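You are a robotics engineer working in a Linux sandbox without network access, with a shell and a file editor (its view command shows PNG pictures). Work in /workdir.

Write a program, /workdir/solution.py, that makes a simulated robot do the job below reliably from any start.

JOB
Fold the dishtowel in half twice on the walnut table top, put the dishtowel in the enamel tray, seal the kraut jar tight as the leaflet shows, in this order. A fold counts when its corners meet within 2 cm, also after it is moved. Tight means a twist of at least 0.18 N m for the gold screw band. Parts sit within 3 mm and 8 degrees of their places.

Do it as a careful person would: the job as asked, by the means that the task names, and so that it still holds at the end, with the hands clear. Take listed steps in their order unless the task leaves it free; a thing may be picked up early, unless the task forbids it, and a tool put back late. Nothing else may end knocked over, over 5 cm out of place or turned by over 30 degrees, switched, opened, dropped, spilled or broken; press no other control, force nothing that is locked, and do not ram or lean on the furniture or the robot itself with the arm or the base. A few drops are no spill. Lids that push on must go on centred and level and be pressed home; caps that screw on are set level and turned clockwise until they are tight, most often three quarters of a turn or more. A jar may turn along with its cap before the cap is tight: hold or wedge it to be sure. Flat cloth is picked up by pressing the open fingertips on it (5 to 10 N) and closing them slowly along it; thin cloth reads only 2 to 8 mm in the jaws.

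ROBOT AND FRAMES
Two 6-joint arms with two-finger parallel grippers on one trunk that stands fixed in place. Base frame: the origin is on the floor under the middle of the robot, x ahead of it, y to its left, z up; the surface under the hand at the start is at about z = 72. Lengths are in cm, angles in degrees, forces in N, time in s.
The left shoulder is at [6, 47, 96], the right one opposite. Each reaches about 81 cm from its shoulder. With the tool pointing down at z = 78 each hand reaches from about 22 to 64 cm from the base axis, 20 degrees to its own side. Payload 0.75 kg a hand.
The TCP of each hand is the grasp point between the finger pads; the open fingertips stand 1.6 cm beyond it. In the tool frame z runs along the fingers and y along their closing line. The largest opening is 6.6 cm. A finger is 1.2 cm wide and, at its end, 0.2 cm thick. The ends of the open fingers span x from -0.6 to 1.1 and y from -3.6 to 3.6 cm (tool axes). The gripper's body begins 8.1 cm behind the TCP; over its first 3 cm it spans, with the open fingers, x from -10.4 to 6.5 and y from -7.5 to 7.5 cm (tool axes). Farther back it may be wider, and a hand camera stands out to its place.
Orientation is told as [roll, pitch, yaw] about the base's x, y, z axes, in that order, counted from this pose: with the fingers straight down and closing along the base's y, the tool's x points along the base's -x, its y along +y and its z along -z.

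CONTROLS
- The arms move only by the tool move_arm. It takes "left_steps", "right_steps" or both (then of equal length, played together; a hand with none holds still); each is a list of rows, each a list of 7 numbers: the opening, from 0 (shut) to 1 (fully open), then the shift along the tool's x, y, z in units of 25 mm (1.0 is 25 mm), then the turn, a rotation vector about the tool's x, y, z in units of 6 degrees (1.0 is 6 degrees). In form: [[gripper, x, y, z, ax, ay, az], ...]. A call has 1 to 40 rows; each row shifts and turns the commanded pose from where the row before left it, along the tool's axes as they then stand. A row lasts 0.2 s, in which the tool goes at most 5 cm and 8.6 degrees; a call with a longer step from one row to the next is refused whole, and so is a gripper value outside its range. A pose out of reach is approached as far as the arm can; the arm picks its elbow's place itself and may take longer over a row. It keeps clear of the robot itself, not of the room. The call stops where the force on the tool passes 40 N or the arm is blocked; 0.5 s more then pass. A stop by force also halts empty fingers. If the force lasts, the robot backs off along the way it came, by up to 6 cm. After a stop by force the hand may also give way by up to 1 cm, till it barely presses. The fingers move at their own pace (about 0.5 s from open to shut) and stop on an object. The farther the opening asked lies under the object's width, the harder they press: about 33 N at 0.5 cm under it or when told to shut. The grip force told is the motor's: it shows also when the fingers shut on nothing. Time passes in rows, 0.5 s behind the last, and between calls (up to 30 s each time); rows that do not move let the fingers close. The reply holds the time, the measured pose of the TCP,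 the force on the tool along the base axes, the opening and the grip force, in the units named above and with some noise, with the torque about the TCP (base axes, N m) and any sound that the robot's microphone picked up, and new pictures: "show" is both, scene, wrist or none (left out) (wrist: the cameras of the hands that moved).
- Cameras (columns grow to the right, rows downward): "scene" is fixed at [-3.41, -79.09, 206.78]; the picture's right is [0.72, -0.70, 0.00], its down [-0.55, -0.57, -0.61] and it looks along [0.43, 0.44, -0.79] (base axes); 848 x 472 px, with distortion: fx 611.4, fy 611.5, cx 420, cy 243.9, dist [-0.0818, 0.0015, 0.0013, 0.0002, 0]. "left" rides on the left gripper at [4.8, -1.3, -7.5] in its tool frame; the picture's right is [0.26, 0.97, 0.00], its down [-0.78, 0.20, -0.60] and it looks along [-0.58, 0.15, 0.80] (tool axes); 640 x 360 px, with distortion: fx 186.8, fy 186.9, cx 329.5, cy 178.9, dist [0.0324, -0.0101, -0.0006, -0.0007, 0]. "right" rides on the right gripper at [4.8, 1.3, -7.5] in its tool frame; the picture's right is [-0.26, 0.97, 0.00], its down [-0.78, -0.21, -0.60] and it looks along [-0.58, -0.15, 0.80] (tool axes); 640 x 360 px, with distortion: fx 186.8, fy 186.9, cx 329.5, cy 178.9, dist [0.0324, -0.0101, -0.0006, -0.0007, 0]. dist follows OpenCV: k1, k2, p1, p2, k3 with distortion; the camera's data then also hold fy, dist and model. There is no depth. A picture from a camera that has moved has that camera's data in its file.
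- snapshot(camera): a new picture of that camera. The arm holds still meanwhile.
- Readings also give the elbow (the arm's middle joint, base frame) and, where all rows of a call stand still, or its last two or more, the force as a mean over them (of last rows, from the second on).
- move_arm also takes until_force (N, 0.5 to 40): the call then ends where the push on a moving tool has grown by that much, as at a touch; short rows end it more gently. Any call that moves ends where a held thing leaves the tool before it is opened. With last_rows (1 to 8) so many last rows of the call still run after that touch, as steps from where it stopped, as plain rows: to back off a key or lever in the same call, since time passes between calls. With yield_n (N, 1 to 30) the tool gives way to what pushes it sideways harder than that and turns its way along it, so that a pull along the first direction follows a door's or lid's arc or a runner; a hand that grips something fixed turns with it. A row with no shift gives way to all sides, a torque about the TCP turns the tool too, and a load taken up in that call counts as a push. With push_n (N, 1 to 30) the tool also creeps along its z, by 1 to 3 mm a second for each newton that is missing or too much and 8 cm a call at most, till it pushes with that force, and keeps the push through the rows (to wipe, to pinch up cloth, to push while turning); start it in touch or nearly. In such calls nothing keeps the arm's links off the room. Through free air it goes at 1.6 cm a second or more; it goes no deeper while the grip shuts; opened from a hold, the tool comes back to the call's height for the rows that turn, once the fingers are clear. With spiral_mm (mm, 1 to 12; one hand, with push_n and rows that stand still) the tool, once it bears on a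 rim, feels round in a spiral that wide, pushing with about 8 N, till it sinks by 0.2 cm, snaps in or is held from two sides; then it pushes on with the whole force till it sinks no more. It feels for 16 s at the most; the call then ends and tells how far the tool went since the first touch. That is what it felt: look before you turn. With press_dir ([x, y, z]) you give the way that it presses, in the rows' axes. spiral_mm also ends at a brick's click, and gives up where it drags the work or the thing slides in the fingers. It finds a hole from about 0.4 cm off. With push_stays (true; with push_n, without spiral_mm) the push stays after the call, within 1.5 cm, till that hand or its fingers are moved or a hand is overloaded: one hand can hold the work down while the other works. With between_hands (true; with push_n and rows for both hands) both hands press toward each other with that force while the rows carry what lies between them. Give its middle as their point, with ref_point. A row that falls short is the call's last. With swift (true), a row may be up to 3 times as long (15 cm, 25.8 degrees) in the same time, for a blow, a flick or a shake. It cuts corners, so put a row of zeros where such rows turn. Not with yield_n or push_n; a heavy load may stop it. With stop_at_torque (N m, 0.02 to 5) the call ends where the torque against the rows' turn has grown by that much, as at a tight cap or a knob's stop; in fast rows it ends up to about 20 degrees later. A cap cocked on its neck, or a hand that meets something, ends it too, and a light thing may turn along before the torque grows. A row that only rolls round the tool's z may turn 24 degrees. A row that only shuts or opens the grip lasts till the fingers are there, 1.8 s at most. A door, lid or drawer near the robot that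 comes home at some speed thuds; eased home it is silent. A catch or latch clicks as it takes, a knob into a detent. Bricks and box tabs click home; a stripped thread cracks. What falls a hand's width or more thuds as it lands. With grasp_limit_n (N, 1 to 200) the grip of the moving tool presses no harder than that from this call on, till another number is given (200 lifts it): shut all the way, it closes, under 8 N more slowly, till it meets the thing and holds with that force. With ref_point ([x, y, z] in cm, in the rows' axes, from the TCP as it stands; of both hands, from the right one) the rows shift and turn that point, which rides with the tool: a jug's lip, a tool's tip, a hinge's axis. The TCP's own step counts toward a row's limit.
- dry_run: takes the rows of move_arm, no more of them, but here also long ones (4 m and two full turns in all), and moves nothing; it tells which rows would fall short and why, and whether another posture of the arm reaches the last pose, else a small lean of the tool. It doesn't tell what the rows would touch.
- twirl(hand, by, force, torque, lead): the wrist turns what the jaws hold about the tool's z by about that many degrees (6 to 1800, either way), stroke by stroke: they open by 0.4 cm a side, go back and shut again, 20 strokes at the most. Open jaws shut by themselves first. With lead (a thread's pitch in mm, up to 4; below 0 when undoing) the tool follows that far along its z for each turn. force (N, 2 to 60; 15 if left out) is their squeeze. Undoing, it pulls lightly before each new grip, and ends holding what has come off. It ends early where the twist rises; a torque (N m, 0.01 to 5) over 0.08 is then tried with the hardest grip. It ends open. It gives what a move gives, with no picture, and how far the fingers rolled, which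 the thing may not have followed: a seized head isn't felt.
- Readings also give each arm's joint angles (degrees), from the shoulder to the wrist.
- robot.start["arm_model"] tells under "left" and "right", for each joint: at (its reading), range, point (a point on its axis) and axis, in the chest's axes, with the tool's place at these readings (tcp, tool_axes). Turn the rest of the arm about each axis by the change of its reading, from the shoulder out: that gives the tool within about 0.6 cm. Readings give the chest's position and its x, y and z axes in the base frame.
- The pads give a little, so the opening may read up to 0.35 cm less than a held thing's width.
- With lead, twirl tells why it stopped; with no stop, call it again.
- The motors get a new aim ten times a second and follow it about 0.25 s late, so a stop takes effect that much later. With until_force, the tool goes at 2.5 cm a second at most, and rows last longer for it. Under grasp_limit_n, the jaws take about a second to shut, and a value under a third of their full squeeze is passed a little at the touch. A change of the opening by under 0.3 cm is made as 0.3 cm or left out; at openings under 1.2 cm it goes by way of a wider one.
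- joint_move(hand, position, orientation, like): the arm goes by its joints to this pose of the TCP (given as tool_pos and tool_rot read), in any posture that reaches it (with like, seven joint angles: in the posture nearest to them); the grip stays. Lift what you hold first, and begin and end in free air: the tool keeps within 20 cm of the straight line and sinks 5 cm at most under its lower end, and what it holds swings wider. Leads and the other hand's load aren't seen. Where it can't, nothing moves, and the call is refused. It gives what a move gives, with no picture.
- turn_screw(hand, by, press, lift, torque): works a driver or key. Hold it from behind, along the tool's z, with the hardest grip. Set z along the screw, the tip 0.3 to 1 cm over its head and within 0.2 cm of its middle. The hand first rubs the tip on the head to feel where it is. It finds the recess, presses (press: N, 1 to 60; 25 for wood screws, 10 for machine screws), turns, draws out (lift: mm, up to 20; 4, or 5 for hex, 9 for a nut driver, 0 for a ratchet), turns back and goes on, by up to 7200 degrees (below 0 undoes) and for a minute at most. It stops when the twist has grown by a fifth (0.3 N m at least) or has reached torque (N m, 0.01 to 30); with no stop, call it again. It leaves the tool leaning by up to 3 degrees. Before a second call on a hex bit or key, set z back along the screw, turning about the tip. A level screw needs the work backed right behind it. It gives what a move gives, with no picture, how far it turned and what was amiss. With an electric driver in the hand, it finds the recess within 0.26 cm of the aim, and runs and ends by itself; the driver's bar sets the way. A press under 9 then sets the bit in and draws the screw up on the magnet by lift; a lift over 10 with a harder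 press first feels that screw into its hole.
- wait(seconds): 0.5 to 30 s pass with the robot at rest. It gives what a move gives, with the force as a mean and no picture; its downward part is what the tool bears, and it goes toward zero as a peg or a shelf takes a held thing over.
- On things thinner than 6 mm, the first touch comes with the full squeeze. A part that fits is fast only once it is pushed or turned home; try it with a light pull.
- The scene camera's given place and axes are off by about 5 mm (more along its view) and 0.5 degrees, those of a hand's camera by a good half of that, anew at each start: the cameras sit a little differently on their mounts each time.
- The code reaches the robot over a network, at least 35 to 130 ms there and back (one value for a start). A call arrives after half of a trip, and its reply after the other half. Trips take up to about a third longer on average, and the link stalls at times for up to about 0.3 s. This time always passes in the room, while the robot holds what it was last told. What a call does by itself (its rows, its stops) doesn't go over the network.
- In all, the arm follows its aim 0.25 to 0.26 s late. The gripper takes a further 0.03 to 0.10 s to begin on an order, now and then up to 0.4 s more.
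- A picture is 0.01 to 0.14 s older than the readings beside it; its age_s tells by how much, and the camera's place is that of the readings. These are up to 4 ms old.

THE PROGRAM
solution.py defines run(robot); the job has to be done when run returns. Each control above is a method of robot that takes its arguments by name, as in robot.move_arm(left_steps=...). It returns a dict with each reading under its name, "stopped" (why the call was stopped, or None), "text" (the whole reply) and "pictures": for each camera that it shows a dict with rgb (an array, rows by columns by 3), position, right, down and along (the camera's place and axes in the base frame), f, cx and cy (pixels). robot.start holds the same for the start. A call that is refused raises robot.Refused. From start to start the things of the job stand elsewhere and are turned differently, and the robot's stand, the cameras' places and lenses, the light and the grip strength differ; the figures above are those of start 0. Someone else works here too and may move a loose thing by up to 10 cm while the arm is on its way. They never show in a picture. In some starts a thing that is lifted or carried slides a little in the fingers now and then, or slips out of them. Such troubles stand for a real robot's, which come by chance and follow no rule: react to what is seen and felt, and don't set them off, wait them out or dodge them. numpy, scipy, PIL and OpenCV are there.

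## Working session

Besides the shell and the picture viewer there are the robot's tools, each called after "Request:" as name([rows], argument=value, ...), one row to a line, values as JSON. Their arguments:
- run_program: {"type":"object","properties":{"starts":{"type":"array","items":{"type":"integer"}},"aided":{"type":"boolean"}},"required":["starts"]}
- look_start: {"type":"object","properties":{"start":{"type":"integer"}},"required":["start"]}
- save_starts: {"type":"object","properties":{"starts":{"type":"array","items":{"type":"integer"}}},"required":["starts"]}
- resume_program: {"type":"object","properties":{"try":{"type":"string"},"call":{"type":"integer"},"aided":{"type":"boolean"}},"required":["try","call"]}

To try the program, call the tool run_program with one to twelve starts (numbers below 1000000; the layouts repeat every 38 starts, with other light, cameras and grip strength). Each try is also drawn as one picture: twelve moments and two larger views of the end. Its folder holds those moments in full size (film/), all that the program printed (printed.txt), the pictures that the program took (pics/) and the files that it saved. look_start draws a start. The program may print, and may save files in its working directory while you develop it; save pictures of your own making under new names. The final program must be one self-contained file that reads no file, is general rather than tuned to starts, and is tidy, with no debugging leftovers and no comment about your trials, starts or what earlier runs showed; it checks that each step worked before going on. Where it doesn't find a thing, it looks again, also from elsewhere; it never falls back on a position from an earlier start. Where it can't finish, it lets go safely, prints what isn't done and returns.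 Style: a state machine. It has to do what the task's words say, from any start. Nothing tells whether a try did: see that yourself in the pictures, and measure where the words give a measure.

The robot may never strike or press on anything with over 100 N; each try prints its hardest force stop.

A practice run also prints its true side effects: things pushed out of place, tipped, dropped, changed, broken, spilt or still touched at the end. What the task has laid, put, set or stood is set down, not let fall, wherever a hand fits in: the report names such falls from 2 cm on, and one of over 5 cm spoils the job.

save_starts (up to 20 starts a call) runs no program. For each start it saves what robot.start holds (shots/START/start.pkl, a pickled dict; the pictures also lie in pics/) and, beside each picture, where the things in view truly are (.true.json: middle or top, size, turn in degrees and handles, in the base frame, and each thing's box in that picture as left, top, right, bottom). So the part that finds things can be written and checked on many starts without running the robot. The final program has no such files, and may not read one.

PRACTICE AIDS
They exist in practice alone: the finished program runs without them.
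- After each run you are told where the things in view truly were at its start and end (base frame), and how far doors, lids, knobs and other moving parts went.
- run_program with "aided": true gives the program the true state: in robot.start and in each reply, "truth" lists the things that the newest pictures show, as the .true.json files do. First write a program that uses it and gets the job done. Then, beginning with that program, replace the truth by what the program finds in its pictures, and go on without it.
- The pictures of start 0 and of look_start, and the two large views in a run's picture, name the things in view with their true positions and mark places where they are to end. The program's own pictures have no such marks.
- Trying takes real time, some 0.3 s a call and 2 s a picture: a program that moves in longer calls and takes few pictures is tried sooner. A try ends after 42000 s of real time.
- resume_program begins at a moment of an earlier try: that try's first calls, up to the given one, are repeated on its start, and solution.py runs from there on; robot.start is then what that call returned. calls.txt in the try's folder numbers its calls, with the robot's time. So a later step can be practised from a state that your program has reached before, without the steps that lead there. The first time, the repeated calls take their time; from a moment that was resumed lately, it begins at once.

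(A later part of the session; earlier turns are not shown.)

Request:
run_program(starts=[0,2,3,4,5,6,7,8,10,11,13,14], aided=true)

```text
start 0: the program ran to its end; ended at 184 s after 70 calls; force stops 0; side effects: none; picture: runs/026_start0/film.png
truly, at the start (base frame, cm): dishtowel middle [50.9, -5.1, 72.1], its own corners [[35.7, 15.8, 72.1], [35.7, -24.4, 72.1], [65.5, -25.4, 72.1], [65.4, 14.9, 72.1]], 100% lying open; walnut table top top [64.0, -3.0, 72.0], turned -90.0 degrees; enamel tray top [62.4, -41.7, 72.4], turned -114.0 degrees; kraut jar middle [67.7, 20.4, 77.7], turned 87.0 degrees; stoneware pickle weight middle [48.4, 36.5, 73.0], turned -60.0 degrees; orange jar gasket middle [68.4, 36.6, 74.4], turned -96.0 degrees; white airlock lid middle [50.7, 22.9, 73.0], turned -70.0 degrees; black rubber bung middle [50.1, 29.0, 72.9], turned 98.0 degrees; clear airlock chamber middle [40.1, 34.4, 74.5], turned 155.0 degrees; green airlock bell middle [57.9, 23.4, 73.5], turned -62.0 degrees; gold screw band middle [53.5, 51.2, 72.9], turned 62.0 degrees; red airlock cap middle [41.9, 31.6, 72.8], turned -80.0 degrees
truly, at the end (base frame, cm): dishtowel middle [61.9, -39.9, 73.2], its own corners [[64.5, -48.5, 74.0], [65.3, -52.4, 72.5], [61.6, -52.3, 72.5], [63.3, -48.0, 73.3]], 29% lying open; walnut table top top [64.0, -3.0, 72.0], turned -90.0 degrees; enamel tray top [62.5, -41.4, 72.4], turned -114.0 degrees; kraut jar middle [67.7, 20.4, 77.7], turned 87.0 degrees; stoneware pickle weight middle [48.4, 36.5, 73.0], turned -60.0 degrees; orange jar gasket middle [68.4, 36.6, 74.4], turned -96.0 degrees; white airlock lid middle [50.7, 22.9, 73.0], turned -70.0 degrees; black rubber bung middle [50.1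, 29.0, 72.9], turned 98.0 degrees; clear airlock chamber middle [40.1, 34.4, 74.5], turned 155.0 degrees; green airlock bell middle [57.9, 23.4, 73.5], turned -62.0 degrees; gold screw band middle [53.5, 51.2, 72.9], turned 62.0 degrees; red airlock cap middle [41.9, 31.6, 72.8], turned -80.0 degrees; enamel tray middle [62.5, -41.4, 73.2], turned -114.0 degrees; airlock parts board middle [62.5, 37.3, 73.5], turned -96.0 degrees

start 2: the program ran to its end; ended at 108 s after 42 calls; force stops 0; side effects: none; picture: runs/026_start2/film.png
truly, at the start (base frame, cm): dishtowel middle [43.9, -9.4, 72.1], its own corners [[29.8, 12.3, 72.1], [27.8, -27.9, 72.1], [57.4, -30.4, 72.1], [59.4, 9.8, 72.1]], 100% lying open; walnut table top top [59.0, -8.0, 72.0], turned -90.0 degrees; enamel tray top [50.6, -46.4, 72.4], turned -73.0 degrees; kraut jar middle [61.9, 19.6, 77.7], turned -152.0 degrees; stoneware pickle weight middle [36.6, 20.6, 73.0], turned -141.0 degrees; orange jar gasket middle [62.1, 35.1, 74.4], turned -114.0 degrees; white airlock lid middle [34.6, 28.0, 73.0], turned 180.0 degrees; black rubber bung middle [44.6, 16.0, 72.9], turned -178.0 degrees; clear airlock chamber middle [61.9, 41.9, 74.5], turned 108.0 degrees; green airlock bell middle [39.9, 37.5, 73.5], turned 55.0 degrees; gold screw band middle [45.7, 24.5, 72.9], turned -113.0 degrees; red airlock cap middle [29.9, 17.8, 72.8], turned -28.0 degrees; airlock parts board middle [56.7, 37.5, 73.5], turned -114.0 degrees
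truly, at the end (base frame, cm): dishtowel middle [39.0, -3.1, 72.4], its own corners [[50.1, -5.0, 72.5], [52.4, -5.1, 72.1], [49.7, -12.1, 72.1], [44.8, -11.1, 72.3]], 34% lying open; walnut table top top [59.0, -8.0, 72.0], turned -90.0 degrees; enamel tray top [50.6, -46.4, 72.4], turned -73.0 degrees; kraut jar middle [61.9, 19.6, 77.7], turned -152.0 degrees; stoneware pickle weight middle [36.6, 20.6, 73.0], turned -141.0 degrees; orange jar gasket middle [62.1, 35.1, 74.4], turned -114.0 degrees; white airlock lid middle [34.6, 28.0, 73.0], turned 180.0 degrees; black rubber bung middle [44.6, 16.0, 72.9], turned -178.0 degrees; clear airlock chamber middle [61.9, 41.9, 74.5], turned 108.0 degrees; green airlock bell middle [39.9, 37.5, 73.5], turned 55.0 degrees; gold screw band middle [45.7, 24.5, 72.9], turned -113.0 degrees; red airlock cap middle [29.9, 17.8, 72.8], turned -28.0 degrees; airlock parts board middle [56.7, 37.5, 73.5], turned -114.0 degrees
eed=16,still=1); rig.settle([a],.2,2)
    ~~~~~~~~^^^^^^^^^^^^^^^^^^^^^^^^^^^^^^^^^^^^^^^^^^^^^^^^^^
  File "solution.py", line 643, in move
    raise Trouble("a move was cut short: " + self.stopped)
<run_path>.Trouble: a move was cut short: right hand out of reach, approached as far as the arm can

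start 3: the program ran to its end; ended at 176 s after 70 calls; force stops 0; side effects: none; picture: runs/026_start3/film.png
truly, at the start (base frame, cm): dishtowel middle [45.9, -0.1, 72.1], its own corners [[30.7, 20.8, 72.1], [30.7, -19.4, 72.1], [60.5, -20.4, 72.1], [60.4, 19.9, 72.1]], 100% lying open; walnut table top top [59.0, 2.0, 72.0], turned -90.0 degrees; enamel tray top [50.7, -34.0, 72.4], turned -96.0 degrees; kraut jar middle [51.0, 30.5, 77.7], turned 166.0 degrees; stoneware pickle weight middle [61.9, 26.5, 73.0], turned 3.0 degrees; orange jar gasket middle [57.7, 45.5, 74.4], turned -96.0 degrees; white airlock lid middle [37.8, 30.6, 73.0], turned 128.0 degrees; black rubber bung middle [65.6, 43.7, 72.9], turned 84.0 degrees; clear airlock chamber middle [51.9, 51.9, 74.5], turned 129.0 degrees; green airlock bell middle [69.7, 31.0, 73.5], turned -70.0 degrees; gold screw band middle [33.9, 46.8, 72.9], turned -153.0 degrees; red airlock cap middle [29.0, 31.0, 72.8], turned -39.0 degrees; airlock parts board middle [51.7, 46.2, 73.5], turned -96.0 degrees; enamel tray middle [50.7, -34.0, 73.2], turned -96.0 degrees
truly, at the end (base frame, cm): dishtowel middle [49.8, -33.0, 73.8], its own corners [[58.4, -40.0, 72.5], [52.8, -31.4, 72.5], [52.8, -30.0, 72.5], [56.4, -39.2, 72.9]], 23% lying open; walnut table top top [59.0, 2.0, 72.0], turned -90.0 degrees; enamel tray top [50.7, -34.0, 72.4], turned -96.0 degrees; kraut jar middle [51.0, 30.5, 77.7], turned 166.0 degrees; stoneware pickle weight middle [61.9, 26.5, 73.0], turned 3.0 degrees; orange jar gasket middle [57.7, 45.5, 74.4], turned -96.0 degrees; white airlock lid middle [37.8, 30.6, 73.0], turned 128.0 degrees; black rubber bung middle [65.6, 43.7, 72.9],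 turned 84.0 degrees; clear airlock chamber middle [51.9, 51.9, 74.5], turned 129.0 degrees; green airlock bell middle [69.7, 31.0, 73.5], turned -70.0 degrees; gold screw band middle [33.9, 46.8, 72.9], turned -153.0 degrees; red airlock cap middle [29.0, 31.0, 72.8], turned -39.0 degrees; enamel tray middle [50.7, -34.0, 73.2], turned -96.0 degrees; airlock parts board middle [51.7, 46.2, 73.5], turned -96.0 degrees; kraut jar leaflet middle [77.6, 4.2, 85.3], turned -92.0 degrees

start 4: the program ran to its end; ended at 196 s after 68 calls; force stops 0; side effects: none; picture: runs/026_start4/film.png
truly, at the start (base frame, cm): dishtowel middle [45.9, -0.1, 72.1], its own corners [[30.7, 20.8, 72.1], [30.7, -19.4, 72.1], [60.5, -20.4, 72.1], [60.4, 19.9, 72.1]], 100% lying open; walnut table top top [59.0, 2.0, 72.0], turned -90.0 degrees; enamel tray top [53.2, -38.2, 72.4], turned -89.0 degrees; kraut jar middle [56.6, 25.5, 77.7], turned -81.0 degrees; stoneware pickle weight middle [52.5, 33.8, 73.0], turned -3.0 degrees; orange jar gasket middle [54.8, 43.5, 74.4], turned -103.0 degrees; white airlock lid middle [45.5, 31.3, 73.0], turned -146.0 degrees; black rubber bung middle [62.1, 48.4, 72.9], turned -80.0 degrees; clear airlock chamber middle [25.9, 31.7, 74.5], turned 35.0 degrees; green airlock bell middle [66.7, 26.1, 73.5], turned 24.0 degrees; gold screw band middle [35.3, 25.6, 72.9], turned -27.0 degrees; red airlock cap middle [34.6, 40.8, 72.8], turned 49.0 degrees; airlock parts board middle [49.0, 44.8, 73.5], turned -103.0 degrees
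truly, at the end (base frame, cm): dishtowel middle [52.5, -38.0, 73.0], its own corners [[61.3, -44.0, 74.7], [62.5, -45.2, 72.5], [59.5, -44.8, 72.5], [58.8, -44.4, 73.8]], 28% lying open; walnut table top top [59.0, 2.0, 72.0], turned -90.0 degrees; enamel tray top [53.2, -38.2, 72.4], turned -89.0 degrees; kraut jar middle [56.6, 25.5, 77.7], turned -81.0 degrees; stoneware pickle weight middle [52.5, 33.8, 73.0], turned -3.0 degrees; orange jar gasket middle [54.8, 43.5, 74.4], turned -103.0 degrees; white airlock lid middle [45.5, 31.3, 73.0], turned -146.0 degrees; black rubber bung middle [62.1, 48.4, 72.9], turned -80.0 degrees; clear airlock chamber middle [25.9, 31.7, 74.5], turned 35.0 degrees; green airlock bell middle [66.7, 26.1, 73.5], turned 24.0 degrees; gold screw band middle [35.3, 25.6, 72.9], turned -27.0 degrees; red airlock cap middle [34.6, 40.8, 72.8], turned 49.0 degrees; enamel tray middle [53.2, -38.2, 73.2], turned -89.0 degrees; airlock parts board middle [49.0, 44.8, 73.5], turned -103.0 degrees; kraut jar leaflet middle [78.2, -3.0, 85.3], turned -98.0 degrees

start 5: the program ran to its end; ended at 109 s after 42 calls; force stops 0; side effects: none; picture: runs/026_start5/film.png
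truly, at the start (base frame, cm): dishtowel middle [44.2, -0.2, 72.1], its own corners [[28.0, 20.0, 72.1], [29.8, -20.1, 72.1], [59.5, -19.8, 72.1], [57.7, 20.4, 72.1]], 100% lying open; walnut table top top [59.0, 2.0, 72.0], turned -90.0 degrees; kraut jar middle [52.9, 33.0, 77.7], turned -90.0 degrees; stoneware pickle weight middle [45.3, 54.7, 73.0], turned -55.0 degrees; orange jar gasket middle [56.5, 43.0, 74.4], turned -90.0 degrees; white airlock lid middle [66.5, 47.4, 73.0], turned -114.0 degrees; black rubber bung middle [51.9, 49.0, 72.9], turned -23.0 degrees; clear airlock chamber middle [37.5, 26.7, 74.5], turned 41.0 degrees; green airlock bell middle [72.1, 30.7, 73.5], turned 37.0 degrees; gold screw band middle [28.6, 36.0, 72.9], turned 167.0 degrees; red airlock cap middle [40.9, 24.5, 72.8], turned 122.0 degrees; airlock parts board middle [50.5, 43.0, 73.5], turned -90.0 degrees; kraut jar leaflet middle [75.6, -0.2, 85.3], turned -83.0 degrees
truly, at the end (base frame, cm): dishtowel middle [39.9, -0.6, 73.0], its own corners [[51.5, 6.0, 72.2], [42.7, 4.1, 72.1], [48.8, -14.1, 72.1], [45.3, -11.3, 72.2]], 39% lying open; walnut table top top [59.0, 2.0, 72.0], turned -90.0 degrees; kraut jar middle [52.9, 33.0, 77.7], turned -90.0 degrees; stoneware pickle weight middle [45.3, 54.7, 73.0], turned -55.0 degrees; orange jar gasket middle [56.5, 43.0, 74.4], turned -90.0 degrees; white airlock lid middle [66.5, 47.4, 73.0], turned -114.0 degrees; black rubber bung middle [51.9, 49.0, 72.9], turned -23.0 degrees; clear airlock chamber middle [37.5, 26.7, 74.5], turned 41.0 degrees; green airlock bell middle [72.1, 30.7, 73.5], turned 37.0 degrees; gold screw band middle [28.6, 36.0, 72.9], turned 167.0 degrees; red airlock cap middle [40.9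, 24.5, 72.8], turned 122.0 degrees; airlock parts board middle [50.5, 43.0, 73.5], turned -90.0 degrees; kraut jar leaflet middle [75.6, -0.2, 85.3], turned -83.0 degrees
eed=16,still=1); rig.settle([a],.2,2)
    ~~~~~~~~^^^^^^^^^^^^^^^^^^^^^^^^^^^^^^^^^^^^^^^^^^^^^^^^^^
  File "solution.py", line 643, in move
    raise Trouble("a move was cut short: " + self.stopped)
<run_path>.Trouble: a move was cut short: right hand out of reach, approached as far as the arm can

start 6: the program ran to its end; ended at 65 s after 29 calls; force stops 0; side effects: kraut towel is still touched; picture: runs/026_start6/film.png
truly, at the start (base frame, cm): dishtowel middle [46.9, -5.9, 72.1], its own corners [[30.7, 14.3, 72.1], [32.5, -25.8, 72.1], [62.2, -25.6, 72.1], [60.4, 14.6, 72.1]], 100% lying open; walnut table top top [59.0, -3.0, 72.0], turned -90.0 degrees; enamel tray top [43.9, -43.5, 72.4], turned -79.0 degrees; kraut jar middle [60.3, 21.4, 77.7], turned -77.0 degrees; stoneware pickle weight middle [38.5, 21.3, 73.0], turned -180.0 degrees; orange jar gasket middle [56.0, 38.3, 74.4], turned -87.0 degrees; white airlock lid middle [49.0, 20.5, 73.0], turned -34.0 degrees; black rubber bung middle [44.9, 28.9, 72.9], turned 150.0 degrees; clear airlock chamber middle [33.4, 28.0, 74.5], turned -162.0 degrees; green airlock bell middle [51.1, 46.0, 73.5], turned 124.0 degrees; gold screw band middle [31.7, 35.8, 72.9], turned 151.0 degrees; red airlock cap middle [64.4, 34.2, 72.8], turned 137.0 degrees; airlock parts board middle [50.0, 38.0, 73.5], turned -87.0 degrees
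truly, at the end (base frame, cm): dishtowel middle [35.4, -2.9, 72.8], its own corners [[43.4, 11.2, 72.1], [41.8, -18.4, 72.1], [42.6, -18.6, 72.3], [44.5, 9.2, 72.1]], 40% lying open; walnut table top top [59.0, -3.0, 72.0], turned -90.0 degrees; enamel tray top [43.9, -43.5, 72.4], turned -79.0 degrees; kraut jar middle [60.3, 21.4, 77.7], turned -77.0 degrees; stoneware pickle weight middle [38.5, 21.3, 73.0], turned -180.0 degrees; orange jar gasket middle [56.0, 38.3, 74.4], turned -87.0 degrees; white airlock lid middle [49.0, 20.5, 73.0], turned -34.0 degrees; black rubber bung middle [44.9, 28.9, 72.9], turned 150.0 degrees; clear airlock chamber middle [33.4, 28.0, 74.5], turned -162.0 degrees; green airlock bell middle [51.1, 46.0, 73.5], turned 124.0 degrees; gold screw band middle [31.7, 35.8, 72.9], turned 151.0 degrees; red airlock cap middle [64.4, 34.2, 72.8], turned 137.0 degrees; airlock parts board middle [50.0, 38.0, 73.5], turned -87.0 degrees; kraut jar leaflet middle [79.4, 10.6, 85.3], turned -89.0 degrees; enamel tray middle [43.9, -43.5, 73.2], turned -79.0 degrees
False,still=1); drawn('again')
    ~~~~~~~~^^^^^^^^^^^^^^^^^^^^^^^^^^^^^^^^^^^^^^^^^^^^^^^^^^^^^^^^^^
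  File "solution.py", line 643, in move
    raise Trouble("a move was cut short: " + self.stopped)
<run_path>.Trouble: a move was cut short: left hand out of reach, approached as far as the arm can

start 7: the program ran to its end; ended at 110 s after 37 calls; force stops 2, the hardest at 40 N; side effects: none; picture: runs/026_start7/film.png
truly, at the start (base frame, cm): dishtowel middle [43.4, 0.2, 72.1], its own corners [[28.6, 21.4, 72.1], [27.9, -18.8, 72.1], [57.6, -20.4, 72.1], [58.2, 19.9, 72.1]], 100% lying open; walnut table top top [59.0, 2.0, 72.0], turned -90.0 degrees; enamel tray top [50.2, -39.2, 72.4], turned -117.0 degrees; kraut jar middle [49.4, 30.0, 77.7], turned -2.0 degrees; stoneware pickle weight middle [69.2, 40.2, 73.0], turned -7.0 degrees; orange jar gasket middle [56.4, 45.1, 74.4], turned -78.0 degrees; white airlock lid middle [38.8, 27.2, 73.0], turned -108.0 degrees; black rubber bung middle [53.3, 35.7, 73.1], turned 38.0 degrees; clear airlock chamber middle [31.0, 42.7, 74.5], turned 58.0 degrees; green airlock bell middle [27.3, 33.3, 73.5], turned 139.0 degrees; gold screw band middle [28.1, 26.1, 72.9], turned -152.0 degrees; red airlock cap middle [67.7, 29.9, 72.8], turned 64.0 degrees; airlock parts board middle [50.5, 43.9, 73.5], turned -78.0 degrees; enamel tray middle [50.2, -39.2, 73.2], turned -117.0 degrees
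truly, at the end (base frame, cm): dishtowel middle [47.1, -1.9, 72.7], its own corners [[57.2, -7.0, 72.5], [59.5, -6.1, 72.1], [59.1, -6.6, 72.1], [54.0, -8.0, 72.6]], 27% lying open; walnut table top top [59.0, 2.0, 72.0], turned -90.0 degrees; enamel tray top [50.2, -39.2, 72.4], turned -117.0 degrees; kraut jar middle [49.4, 30.0, 77.7], turned -2.0 degrees; stoneware pickle weight middle [69.2, 40.2, 73.0], turned -7.0 degrees; orange jar gasket middle [56.4, 45.1, 74.4], turned -78.0 degrees; white airlock lid middle [38.8, 27.2, 73.0], turned -108.0 degrees; black rubber bung middle [53.3, 35.7, 73.1], turned 38.0 degrees; clear airlock chamber middle [31.0, 42.7, 74.5], turned 58.0 degrees; red airlock cap middle [67.7, 29.9, 72.8], turned 64.0 degrees; kraut jar leaflet middle [78.2, 2.7, 85.3], turned -82.0 degrees; airlock parts board middle [50.5, 43.9, 73.5], turned -78.0 degrees; enamel tray middle [50.2, -39.2, 73.2], turned -117.0 degrees
.02: A=tilt_for(a,[up(p,floor),up(p+vec,floor)],bearing(e))
                                ~~~~~~~~^^^^^^^^^^^^^^^^^^^^^^^^^^^^^^^^^^^^^^^^^^^^
  File "solution.py", line 1635, in tilt_for
    raise Trouble(f'no reach {a.name} {pts[0]} {hd}')
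<run_path>.Trouble: no reach right [52.4 -2.8 72. ] 0.0

start 8: the program ran to its end; ended at 130 s after 53 calls; force stops 0; side effects: none; picture: runs/026_start8/film.png
truly, at the start (base frame, cm): dishtowel middle [49.3, -11.0, 72.1], its own corners [[34.2, 10.0, 72.1], [34.0, -30.2, 72.1], [63.7, -31.4, 72.1], [63.9, 8.9, 72.1]], 100% lying open; walnut table top top [59.0, -8.0, 72.0], turned -90.0 degrees; enamel tray top [54.5, -47.2, 72.4], turned -83.0 degrees; kraut jar middle [61.6, 20.3, 77.7], turned -163.0 degrees; stoneware pickle weight middle [46.2, 12.3, 73.0], turned 179.0 degrees; orange jar gasket middle [55.8, 32.6, 74.4], turned -105.0 degrees; white airlock lid middle [42.7, 21.4, 73.0], turned 8.0 degrees; black rubber bung middle [63.4, 37.8, 72.9], turned -95.0 degrees; clear airlock chamber middle [50.7, 22.5, 74.5], turned -55.0 degrees; green airlock bell middle [37.1, 28.3, 73.5], turned 4.0 degrees; gold screw band middle [31.1, 16.8, 72.9], turned 168.0 degrees; red airlock cap middle [28.7, 33.8, 72.8], turned 116.0 degrees; airlock parts board middle [50.0, 34.1, 73.5], turned -105.0 degrees
truly, at the end (base frame, cm): dishtowel middle [48.8, 2.2, 72.9], its own corners [[59.7, -2.3, 72.1], [61.5, 6.4, 72.1], [59.7, 7.3, 72.1], [58.6, -1.5, 72.3]], 29% lying open; walnut table top top [59.0, -8.0, 72.0], turned -90.0 degrees; enamel tray top [54.5, -47.2, 72.4], turned -83.0 degrees; kraut jar middle [61.6, 20.3, 77.7], turned -163.0 degrees; stoneware pickle weight middle [46.2, 12.3, 73.0], turned 179.0 degrees; orange jar gasket middle [55.8, 32.6, 74.4], turned -105.0 degrees; white airlock lid middle [42.7, 21.4, 73.0], turned 8.0 degrees; clear airlock chamber middle [50.7, 22.5, 74.5], turned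 -55.0 degrees; green airlock bell middle [37.1, 28.3, 73.5], turned 4.0 degrees; gold screw band middle [31.1, 16.8, 72.9], turned 168.0 degrees; kraut jar leaflet middle [81.4, -7.8, 85.3], turned -87.0 degrees; airlock parts board middle [50.0, 34.1, 73.5], turned -105.0 degrees
st')
    ~~~~~~~~^^^^^^^^^^^^^^^^^^^^^^^^^^^^^^^^^^^^^^^^^^^^^^^^^^^^^^^^^^^^^^^^^^^^^^^^^^^^^^^^^^^
  File "solution.py", line 643, in move
    raise Trouble("a move was cut short: " + self.stopped)
<run_path>.Trouble: a move was cut short: right hand out of reach, approached as far as the arm can

start 10: the program ran to its end; ended at 5 s after 2 calls; force stops 1, the hardest at 45 N; side effects: kraut glass is still touched; picture: runs/026_start10/film.png
truly, at the start (base frame, cm): dishtowel middle [45.9, -10.1, 72.1], its own corners [[30.7, 10.8, 72.1], [30.7, -29.4, 72.1], [60.5, -30.4, 72.1], [60.4, 9.9, 72.1]], 100% lying open; walnut table top top [59.0, -8.0, 72.0], turned -90.0 degrees; enamel tray top [50.4, -49.0, 72.4], turned -66.0 degrees; kraut jar middle [44.1, 16.7, 77.7], turned -30.0 degrees; stoneware pickle weight middle [53.8, 22.5, 73.0], turned 139.0 degrees; orange jar gasket middle [59.9, 33.3, 74.4], turned -89.0 degrees; white airlock lid middle [26.7, 32.0, 73.0], turned 91.0 degrees; black rubber bung middle [58.6, 40.2, 72.9], turned 90.0 degrees; clear airlock chamber middle [39.6, 26.2, 74.5], turned -128.0 degrees; green airlock bell middle [62.0, 44.8, 73.5], turned 84.0 degrees; gold screw band middle [31.3, 17.8, 72.9], turned 173.0 degrees; red airlock cap middle [35.8, 36.4, 72.8], turned -174.0 degrees; airlock parts board middle [53.9, 33.2, 73.5], turned -89.0 degrees
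truly, at the end (base frame, cm): dishtowel middle [45.9, -10.1, 72.1], its own corners [[30.7, 10.8, 72.1], [30.7, -29.4, 72.1], [60.5, -30.4, 72.1], [60.4, 9.9, 72.1]], 100% lying open; walnut table top top [59.0, -8.0, 72.0], turned -90.0 degrees; kraut jar middle [43.9, 10.3, 78.5], turned -33.0 degrees; stoneware pickle weight middle [53.8, 22.5, 73.0], turned 139.0 degrees; orange jar gasket middle [59.9, 33.3, 74.4], turned -89.0 degrees; white airlock lid middle [26.7, 32.0, 73.0], turned 91.0 degrees; black rubber bung middle [58.6, 40.2, 72.9], turned 90.0 degrees; clear airlock chamber middle [39.6, 26.2, 74.5], turned -128.0 degrees; green airlock bell middle [62.0, 44.8, 73.5], turned 84.0 degrees; gold screw band middle [31.3, 17.8, 72.9], turned 173.0 degrees; red airlock cap middle [35.8, 36.4, 72.8], turned -174.0 degrees; enamel tray middle [50.4, -49.0, 73.2], turned -66.0 degrees; airlock parts board middle [53.9, 33.2, 73.5], turned -89.0 degrees; kraut jar leaflet middle [81.3, -2.4, 85.3], turned -92.0 degrees
File "solution.py", line 643, in move
    raise Trouble("a move was cut short: " + self.stopped)
<run_path>.Trouble: a move was cut short: stopped in row 22 (left hand): the force on the tool passed its limit at 45 N (the readings are from after the stop); the commanded pose is now the measured one

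start 11: the program ran to its end; ended at 86 s after 33 calls; force stops 0; side effects: none; picture: runs/026_start11/film.png
truly, at the start (base frame, cm): dishtowel middle [40.9, -5.1, 72.1], its own corners [[25.7, 15.8, 72.1], [25.7, -24.4, 72.1], [55.5, -25.4, 72.1], [55.4, 14.9, 72.1]], 100% lying open; walnut table top top [54.0, -3.0, 72.0], turned -90.0 degrees; enamel tray top [53.4, -42.0, 72.4], turned -64.0 degrees; kraut jar middle [50.2, 23.0, 77.7], turned -82.0 degrees; stoneware pickle weight middle [34.5, 34.6, 73.0], turned -134.0 degrees; orange jar gasket middle [59.2, 39.2, 74.4], turned -124.0 degrees; white airlock lid middle [30.5, 24.7, 73.0], turned 24.0 degrees; black rubber bung middle [32.7, 16.5, 72.9], turned 171.0 degrees; clear airlock chamber middle [44.3, 17.7, 73.6], turned 1.0 degrees; green airlock bell middle [60.6, 24.2, 73.5], turned -45.0 degrees; gold screw band middle [36.4, 43.7, 72.9], turned 162.0 degrees; red airlock cap middle [37.3, 21.2, 72.8], turned 2.0 degrees; kraut jar leaflet middle [74.2, -0.6, 85.3], turned -94.0 degrees; airlock parts board middle [54.3, 42.5, 73.5], turned -124.0 degrees
truly, at the end (base frame, cm): dishtowel middle [38.6, -5.0, 72.5], its own corners [[47.2, -12.8, 72.6], [49.5, -11.8, 72.1], [45.5, -12.4, 72.1], [44.4, -13.0, 72.6]], 29% lying open; walnut table top top [54.0, -3.0, 72.0], turned -90.0 degrees; enamel tray top [53.4, -42.0, 72.4], turned -64.0 degrees; kraut jar middle [50.2, 23.0, 77.7], turned -82.0 degrees; stoneware pickle weight middle [34.5, 34.6, 73.0], turned -134.0 degrees; orange jar gasket middle [59.2, 39.2, 74.4], turned -124.0 degrees; white airlock lid middle [30.5, 24.7, 73.0], turned 24.0 degrees; black rubber bung middle [30.8, 15.7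, 73.0], turned 60.0 degrees; clear airlock chamber middle [40.4, 17.6, 73.6], turned -179.0 degrees; green airlock bell middle [60.6, 24.2, 73.5], turned -45.0 degrees; gold screw band middle [36.4, 43.7, 72.9], turned 162.0 degrees; red airlock cap middle [37.3, 21.3, 72.8], turned 2.0 degrees; airlock parts board middle [54.3, 42.5, 73.5], turned -124.0 degrees; kraut jar leaflet middle [74.2, -0.6, 85.3], turned -94.0 degrees
({arm: [arm.goal] for arm in off}, still=1)
    ~~~~~~~~~^^^^^^^^^^^^^^^^^^^^^^^^^^^^^^^^^^^^^^^^^^^
  File "solution.py", line 643, in move
    raise Trouble("a move was cut short: " + self.stopped)
<run_path>.Trouble: a move was cut short: right hand out of reach, approached as far as the arm can

start 13: the program ran to its end; ended at 176 s after 60 calls; force stops 0; side effects: none; picture: runs/026_start13/film.png
truly, at the start (base frame, cm): dishtowel middle [41.0, -5.1, 72.1], its own corners [[25.7, 15.8, 72.1], [25.8, -24.4, 72.1], [55.5, -25.4, 72.1], [55.4, 14.9, 72.1]], 100% lying open; walnut table top top [54.0, -3.0, 72.0], turned -90.0 degrees; kraut jar middle [50.3, 21.0, 77.7], turned -96.0 degrees; stoneware pickle weight middle [53.9, 29.7, 73.0], turned -98.0 degrees; orange jar gasket middle [62.3, 44.4, 74.4], turned -69.0 degrees; white airlock lid middle [38.5, 21.5, 73.0], turned -90.0 degrees; black rubber bung middle [42.5, 16.4, 72.9], turned 11.0 degrees; clear airlock chamber middle [36.3, 45.3, 74.5], turned -61.0 degrees; green airlock bell middle [23.6, 38.3, 73.5], turned -63.0 degrees; gold screw band middle [28.8, 21.1, 72.9], turned -162.0 degrees; red airlock cap middle [37.4, 34.6, 72.8], turned -117.0 degrees; airlock parts board middle [56.7, 42.3, 73.5], turned -69.0 degrees
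truly, at the end (base frame, cm): dishtowel middle [34.5, -21.7, 72.5], its own corners [[45.5, -26.2, 72.1], [43.9, -29.5, 72.2], [43.8, -30.4, 72.1], [43.5, -26.7, 72.7]], 29% lying open; walnut table top top [54.0, -3.0, 72.0], turned -90.0 degrees; enamel tray top [46.4, -44.2, 72.4], turned -101.0 degrees; kraut jar middle [50.3, 21.0, 77.7], turned -96.0 degrees; stoneware pickle weight middle [53.9, 29.7, 73.0], turned -98.0 degrees; orange jar gasket middle [62.3, 44.4, 74.4], turned -69.0 degrees; white airlock lid middle [38.5, 21.5, 73.0], turned -90.0 degrees; black rubber bung middle [39.2, 16.8, 72.9], turned 176.0 degrees; clear airlock chamber middle [36.3, 45.3, 74.5], turned -61.0 degrees; green airlock bell middle [23.6, 38.3, 73.5], turned -63.0 degrees; gold screw band middle [28.8, 21.1, 72.9], turned -162.0 degrees; red airlock cap middle [37.4, 34.6, 72.8], turned -117.0 degrees; enamel tray middle [46.4, -44.2, 73.2], turned -101.0 degrees; airlock parts board middle [56.7, 42.3, 73.5], turned -69.0 degrees
eed=16,still=1); rig.settle([a],.2,2)
    ~~~~~~~~^^^^^^^^^^^^^^^^^^^^^^^^^^^^^^^^^^^^^^^^^^^^^^^^^^
  File "solution.py", line 643, in move
    raise Trouble("a move was cut short: " + self.stopped)
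<run_path>.Trouble: a move was cut short: right hand out of reach, approached as far as the arm can

start 14: the program ran to its end; ended at 109 s after 45 calls; force stops 0; side effects: none; picture: runs/026_start14/film.png
truly, at the start (base frame, cm): dishtowel middle [47.4, -1.5, 72.1], its own corners [[32.1, 19.4, 72.1], [32.1, -20.8, 72.1], [61.8, -21.8, 72.1], [61.8, 18.4, 72.1]], 100% lying open; walnut table top top [59.0, 2.0, 72.0], turned -90.0 degrees; enamel tray top [54.0, -38.2, 72.4], turned -117.0 degrees; kraut jar middle [50.1, 29.1, 77.7], turned -71.0 degrees; stoneware pickle weight middle [67.7, 33.8, 73.0], turned -110.0 degrees; orange jar gasket middle [56.5, 43.0, 74.4], turned -90.0 degrees; white airlock lid middle [60.8, 32.5, 73.0], turned 98.0 degrees; black rubber bung middle [62.9, 40.4, 72.9], turned -159.0 degrees; clear airlock chamber middle [26.3, 29.6, 74.5], turned 118.0 degrees; green airlock bell middle [36.7, 33.7, 73.5], turned 156.0 degrees; gold screw band middle [55.5, 55.7, 72.9], turned -122.0 degrees; red airlock cap middle [37.7, 24.5, 72.8], turned -49.0 degrees; airlock parts board middle [50.5, 43.0, 73.5], turned -90.0 degrees
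truly, at the end (base frame, cm): dishtowel middle [39.9, 5.9, 72.8], its own corners [[52.7, 5.4, 72.1], [50.0, 11.5, 72.1], [50.7, 7.7, 72.1], [51.3, 4.0, 72.2]], 29% lying open; walnut table top top [59.0, 2.0, 72.0], turned -90.0 degrees; enamel tray top [54.0, -38.2, 72.4], turned -117.0 degrees; kraut jar middle [50.1, 29.1, 77.7], turned -71.0 degrees; stoneware pickle weight middle [67.7, 33.8, 73.0], turned -110.0 degrees; orange jar gasket middle [56.5, 43.0, 74.4], turned -90.0 degrees; white airlock lid middle [60.8, 32.5, 73.0], turned 98.0 degrees; black rubber bung middle [62.9, 40.4, 72.9], turned -159.0 degrees; clear airlock chamber middle [26.3, 29.6, 74.5], turned 118.0 degrees; green airlock bell middle [36.7, 33.7, 73.5], turned 156.0 degrees; gold screw band middle [55.5, 55.7, 72.9], turned -122.0 degrees; red airlock cap middle [37.7, 24.5, 72.8], turned -49.0 degrees; kraut jar leaflet middle [79.4, 4.9, 85.3], turned -91.0 degrees; airlock parts board middle [50.5, 43.0, 73.5], turned -90.0 degrees
st')
    ~~~~~~~~^^^^^^^^^^^^^^^^^^^^^^^^^^^^^^^^^^^^^^^^^^^^^^^^^^^^^^^^^^^^^^^^^^^^^^^^^^^^^^^^^^^
  File "solution.py", line 643, in move
    raise Trouble("a move was cut short: " + self.stopped)
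<run_path>.Trouble: a move was cut short: right hand out of reach, approached as far as the arm can
```

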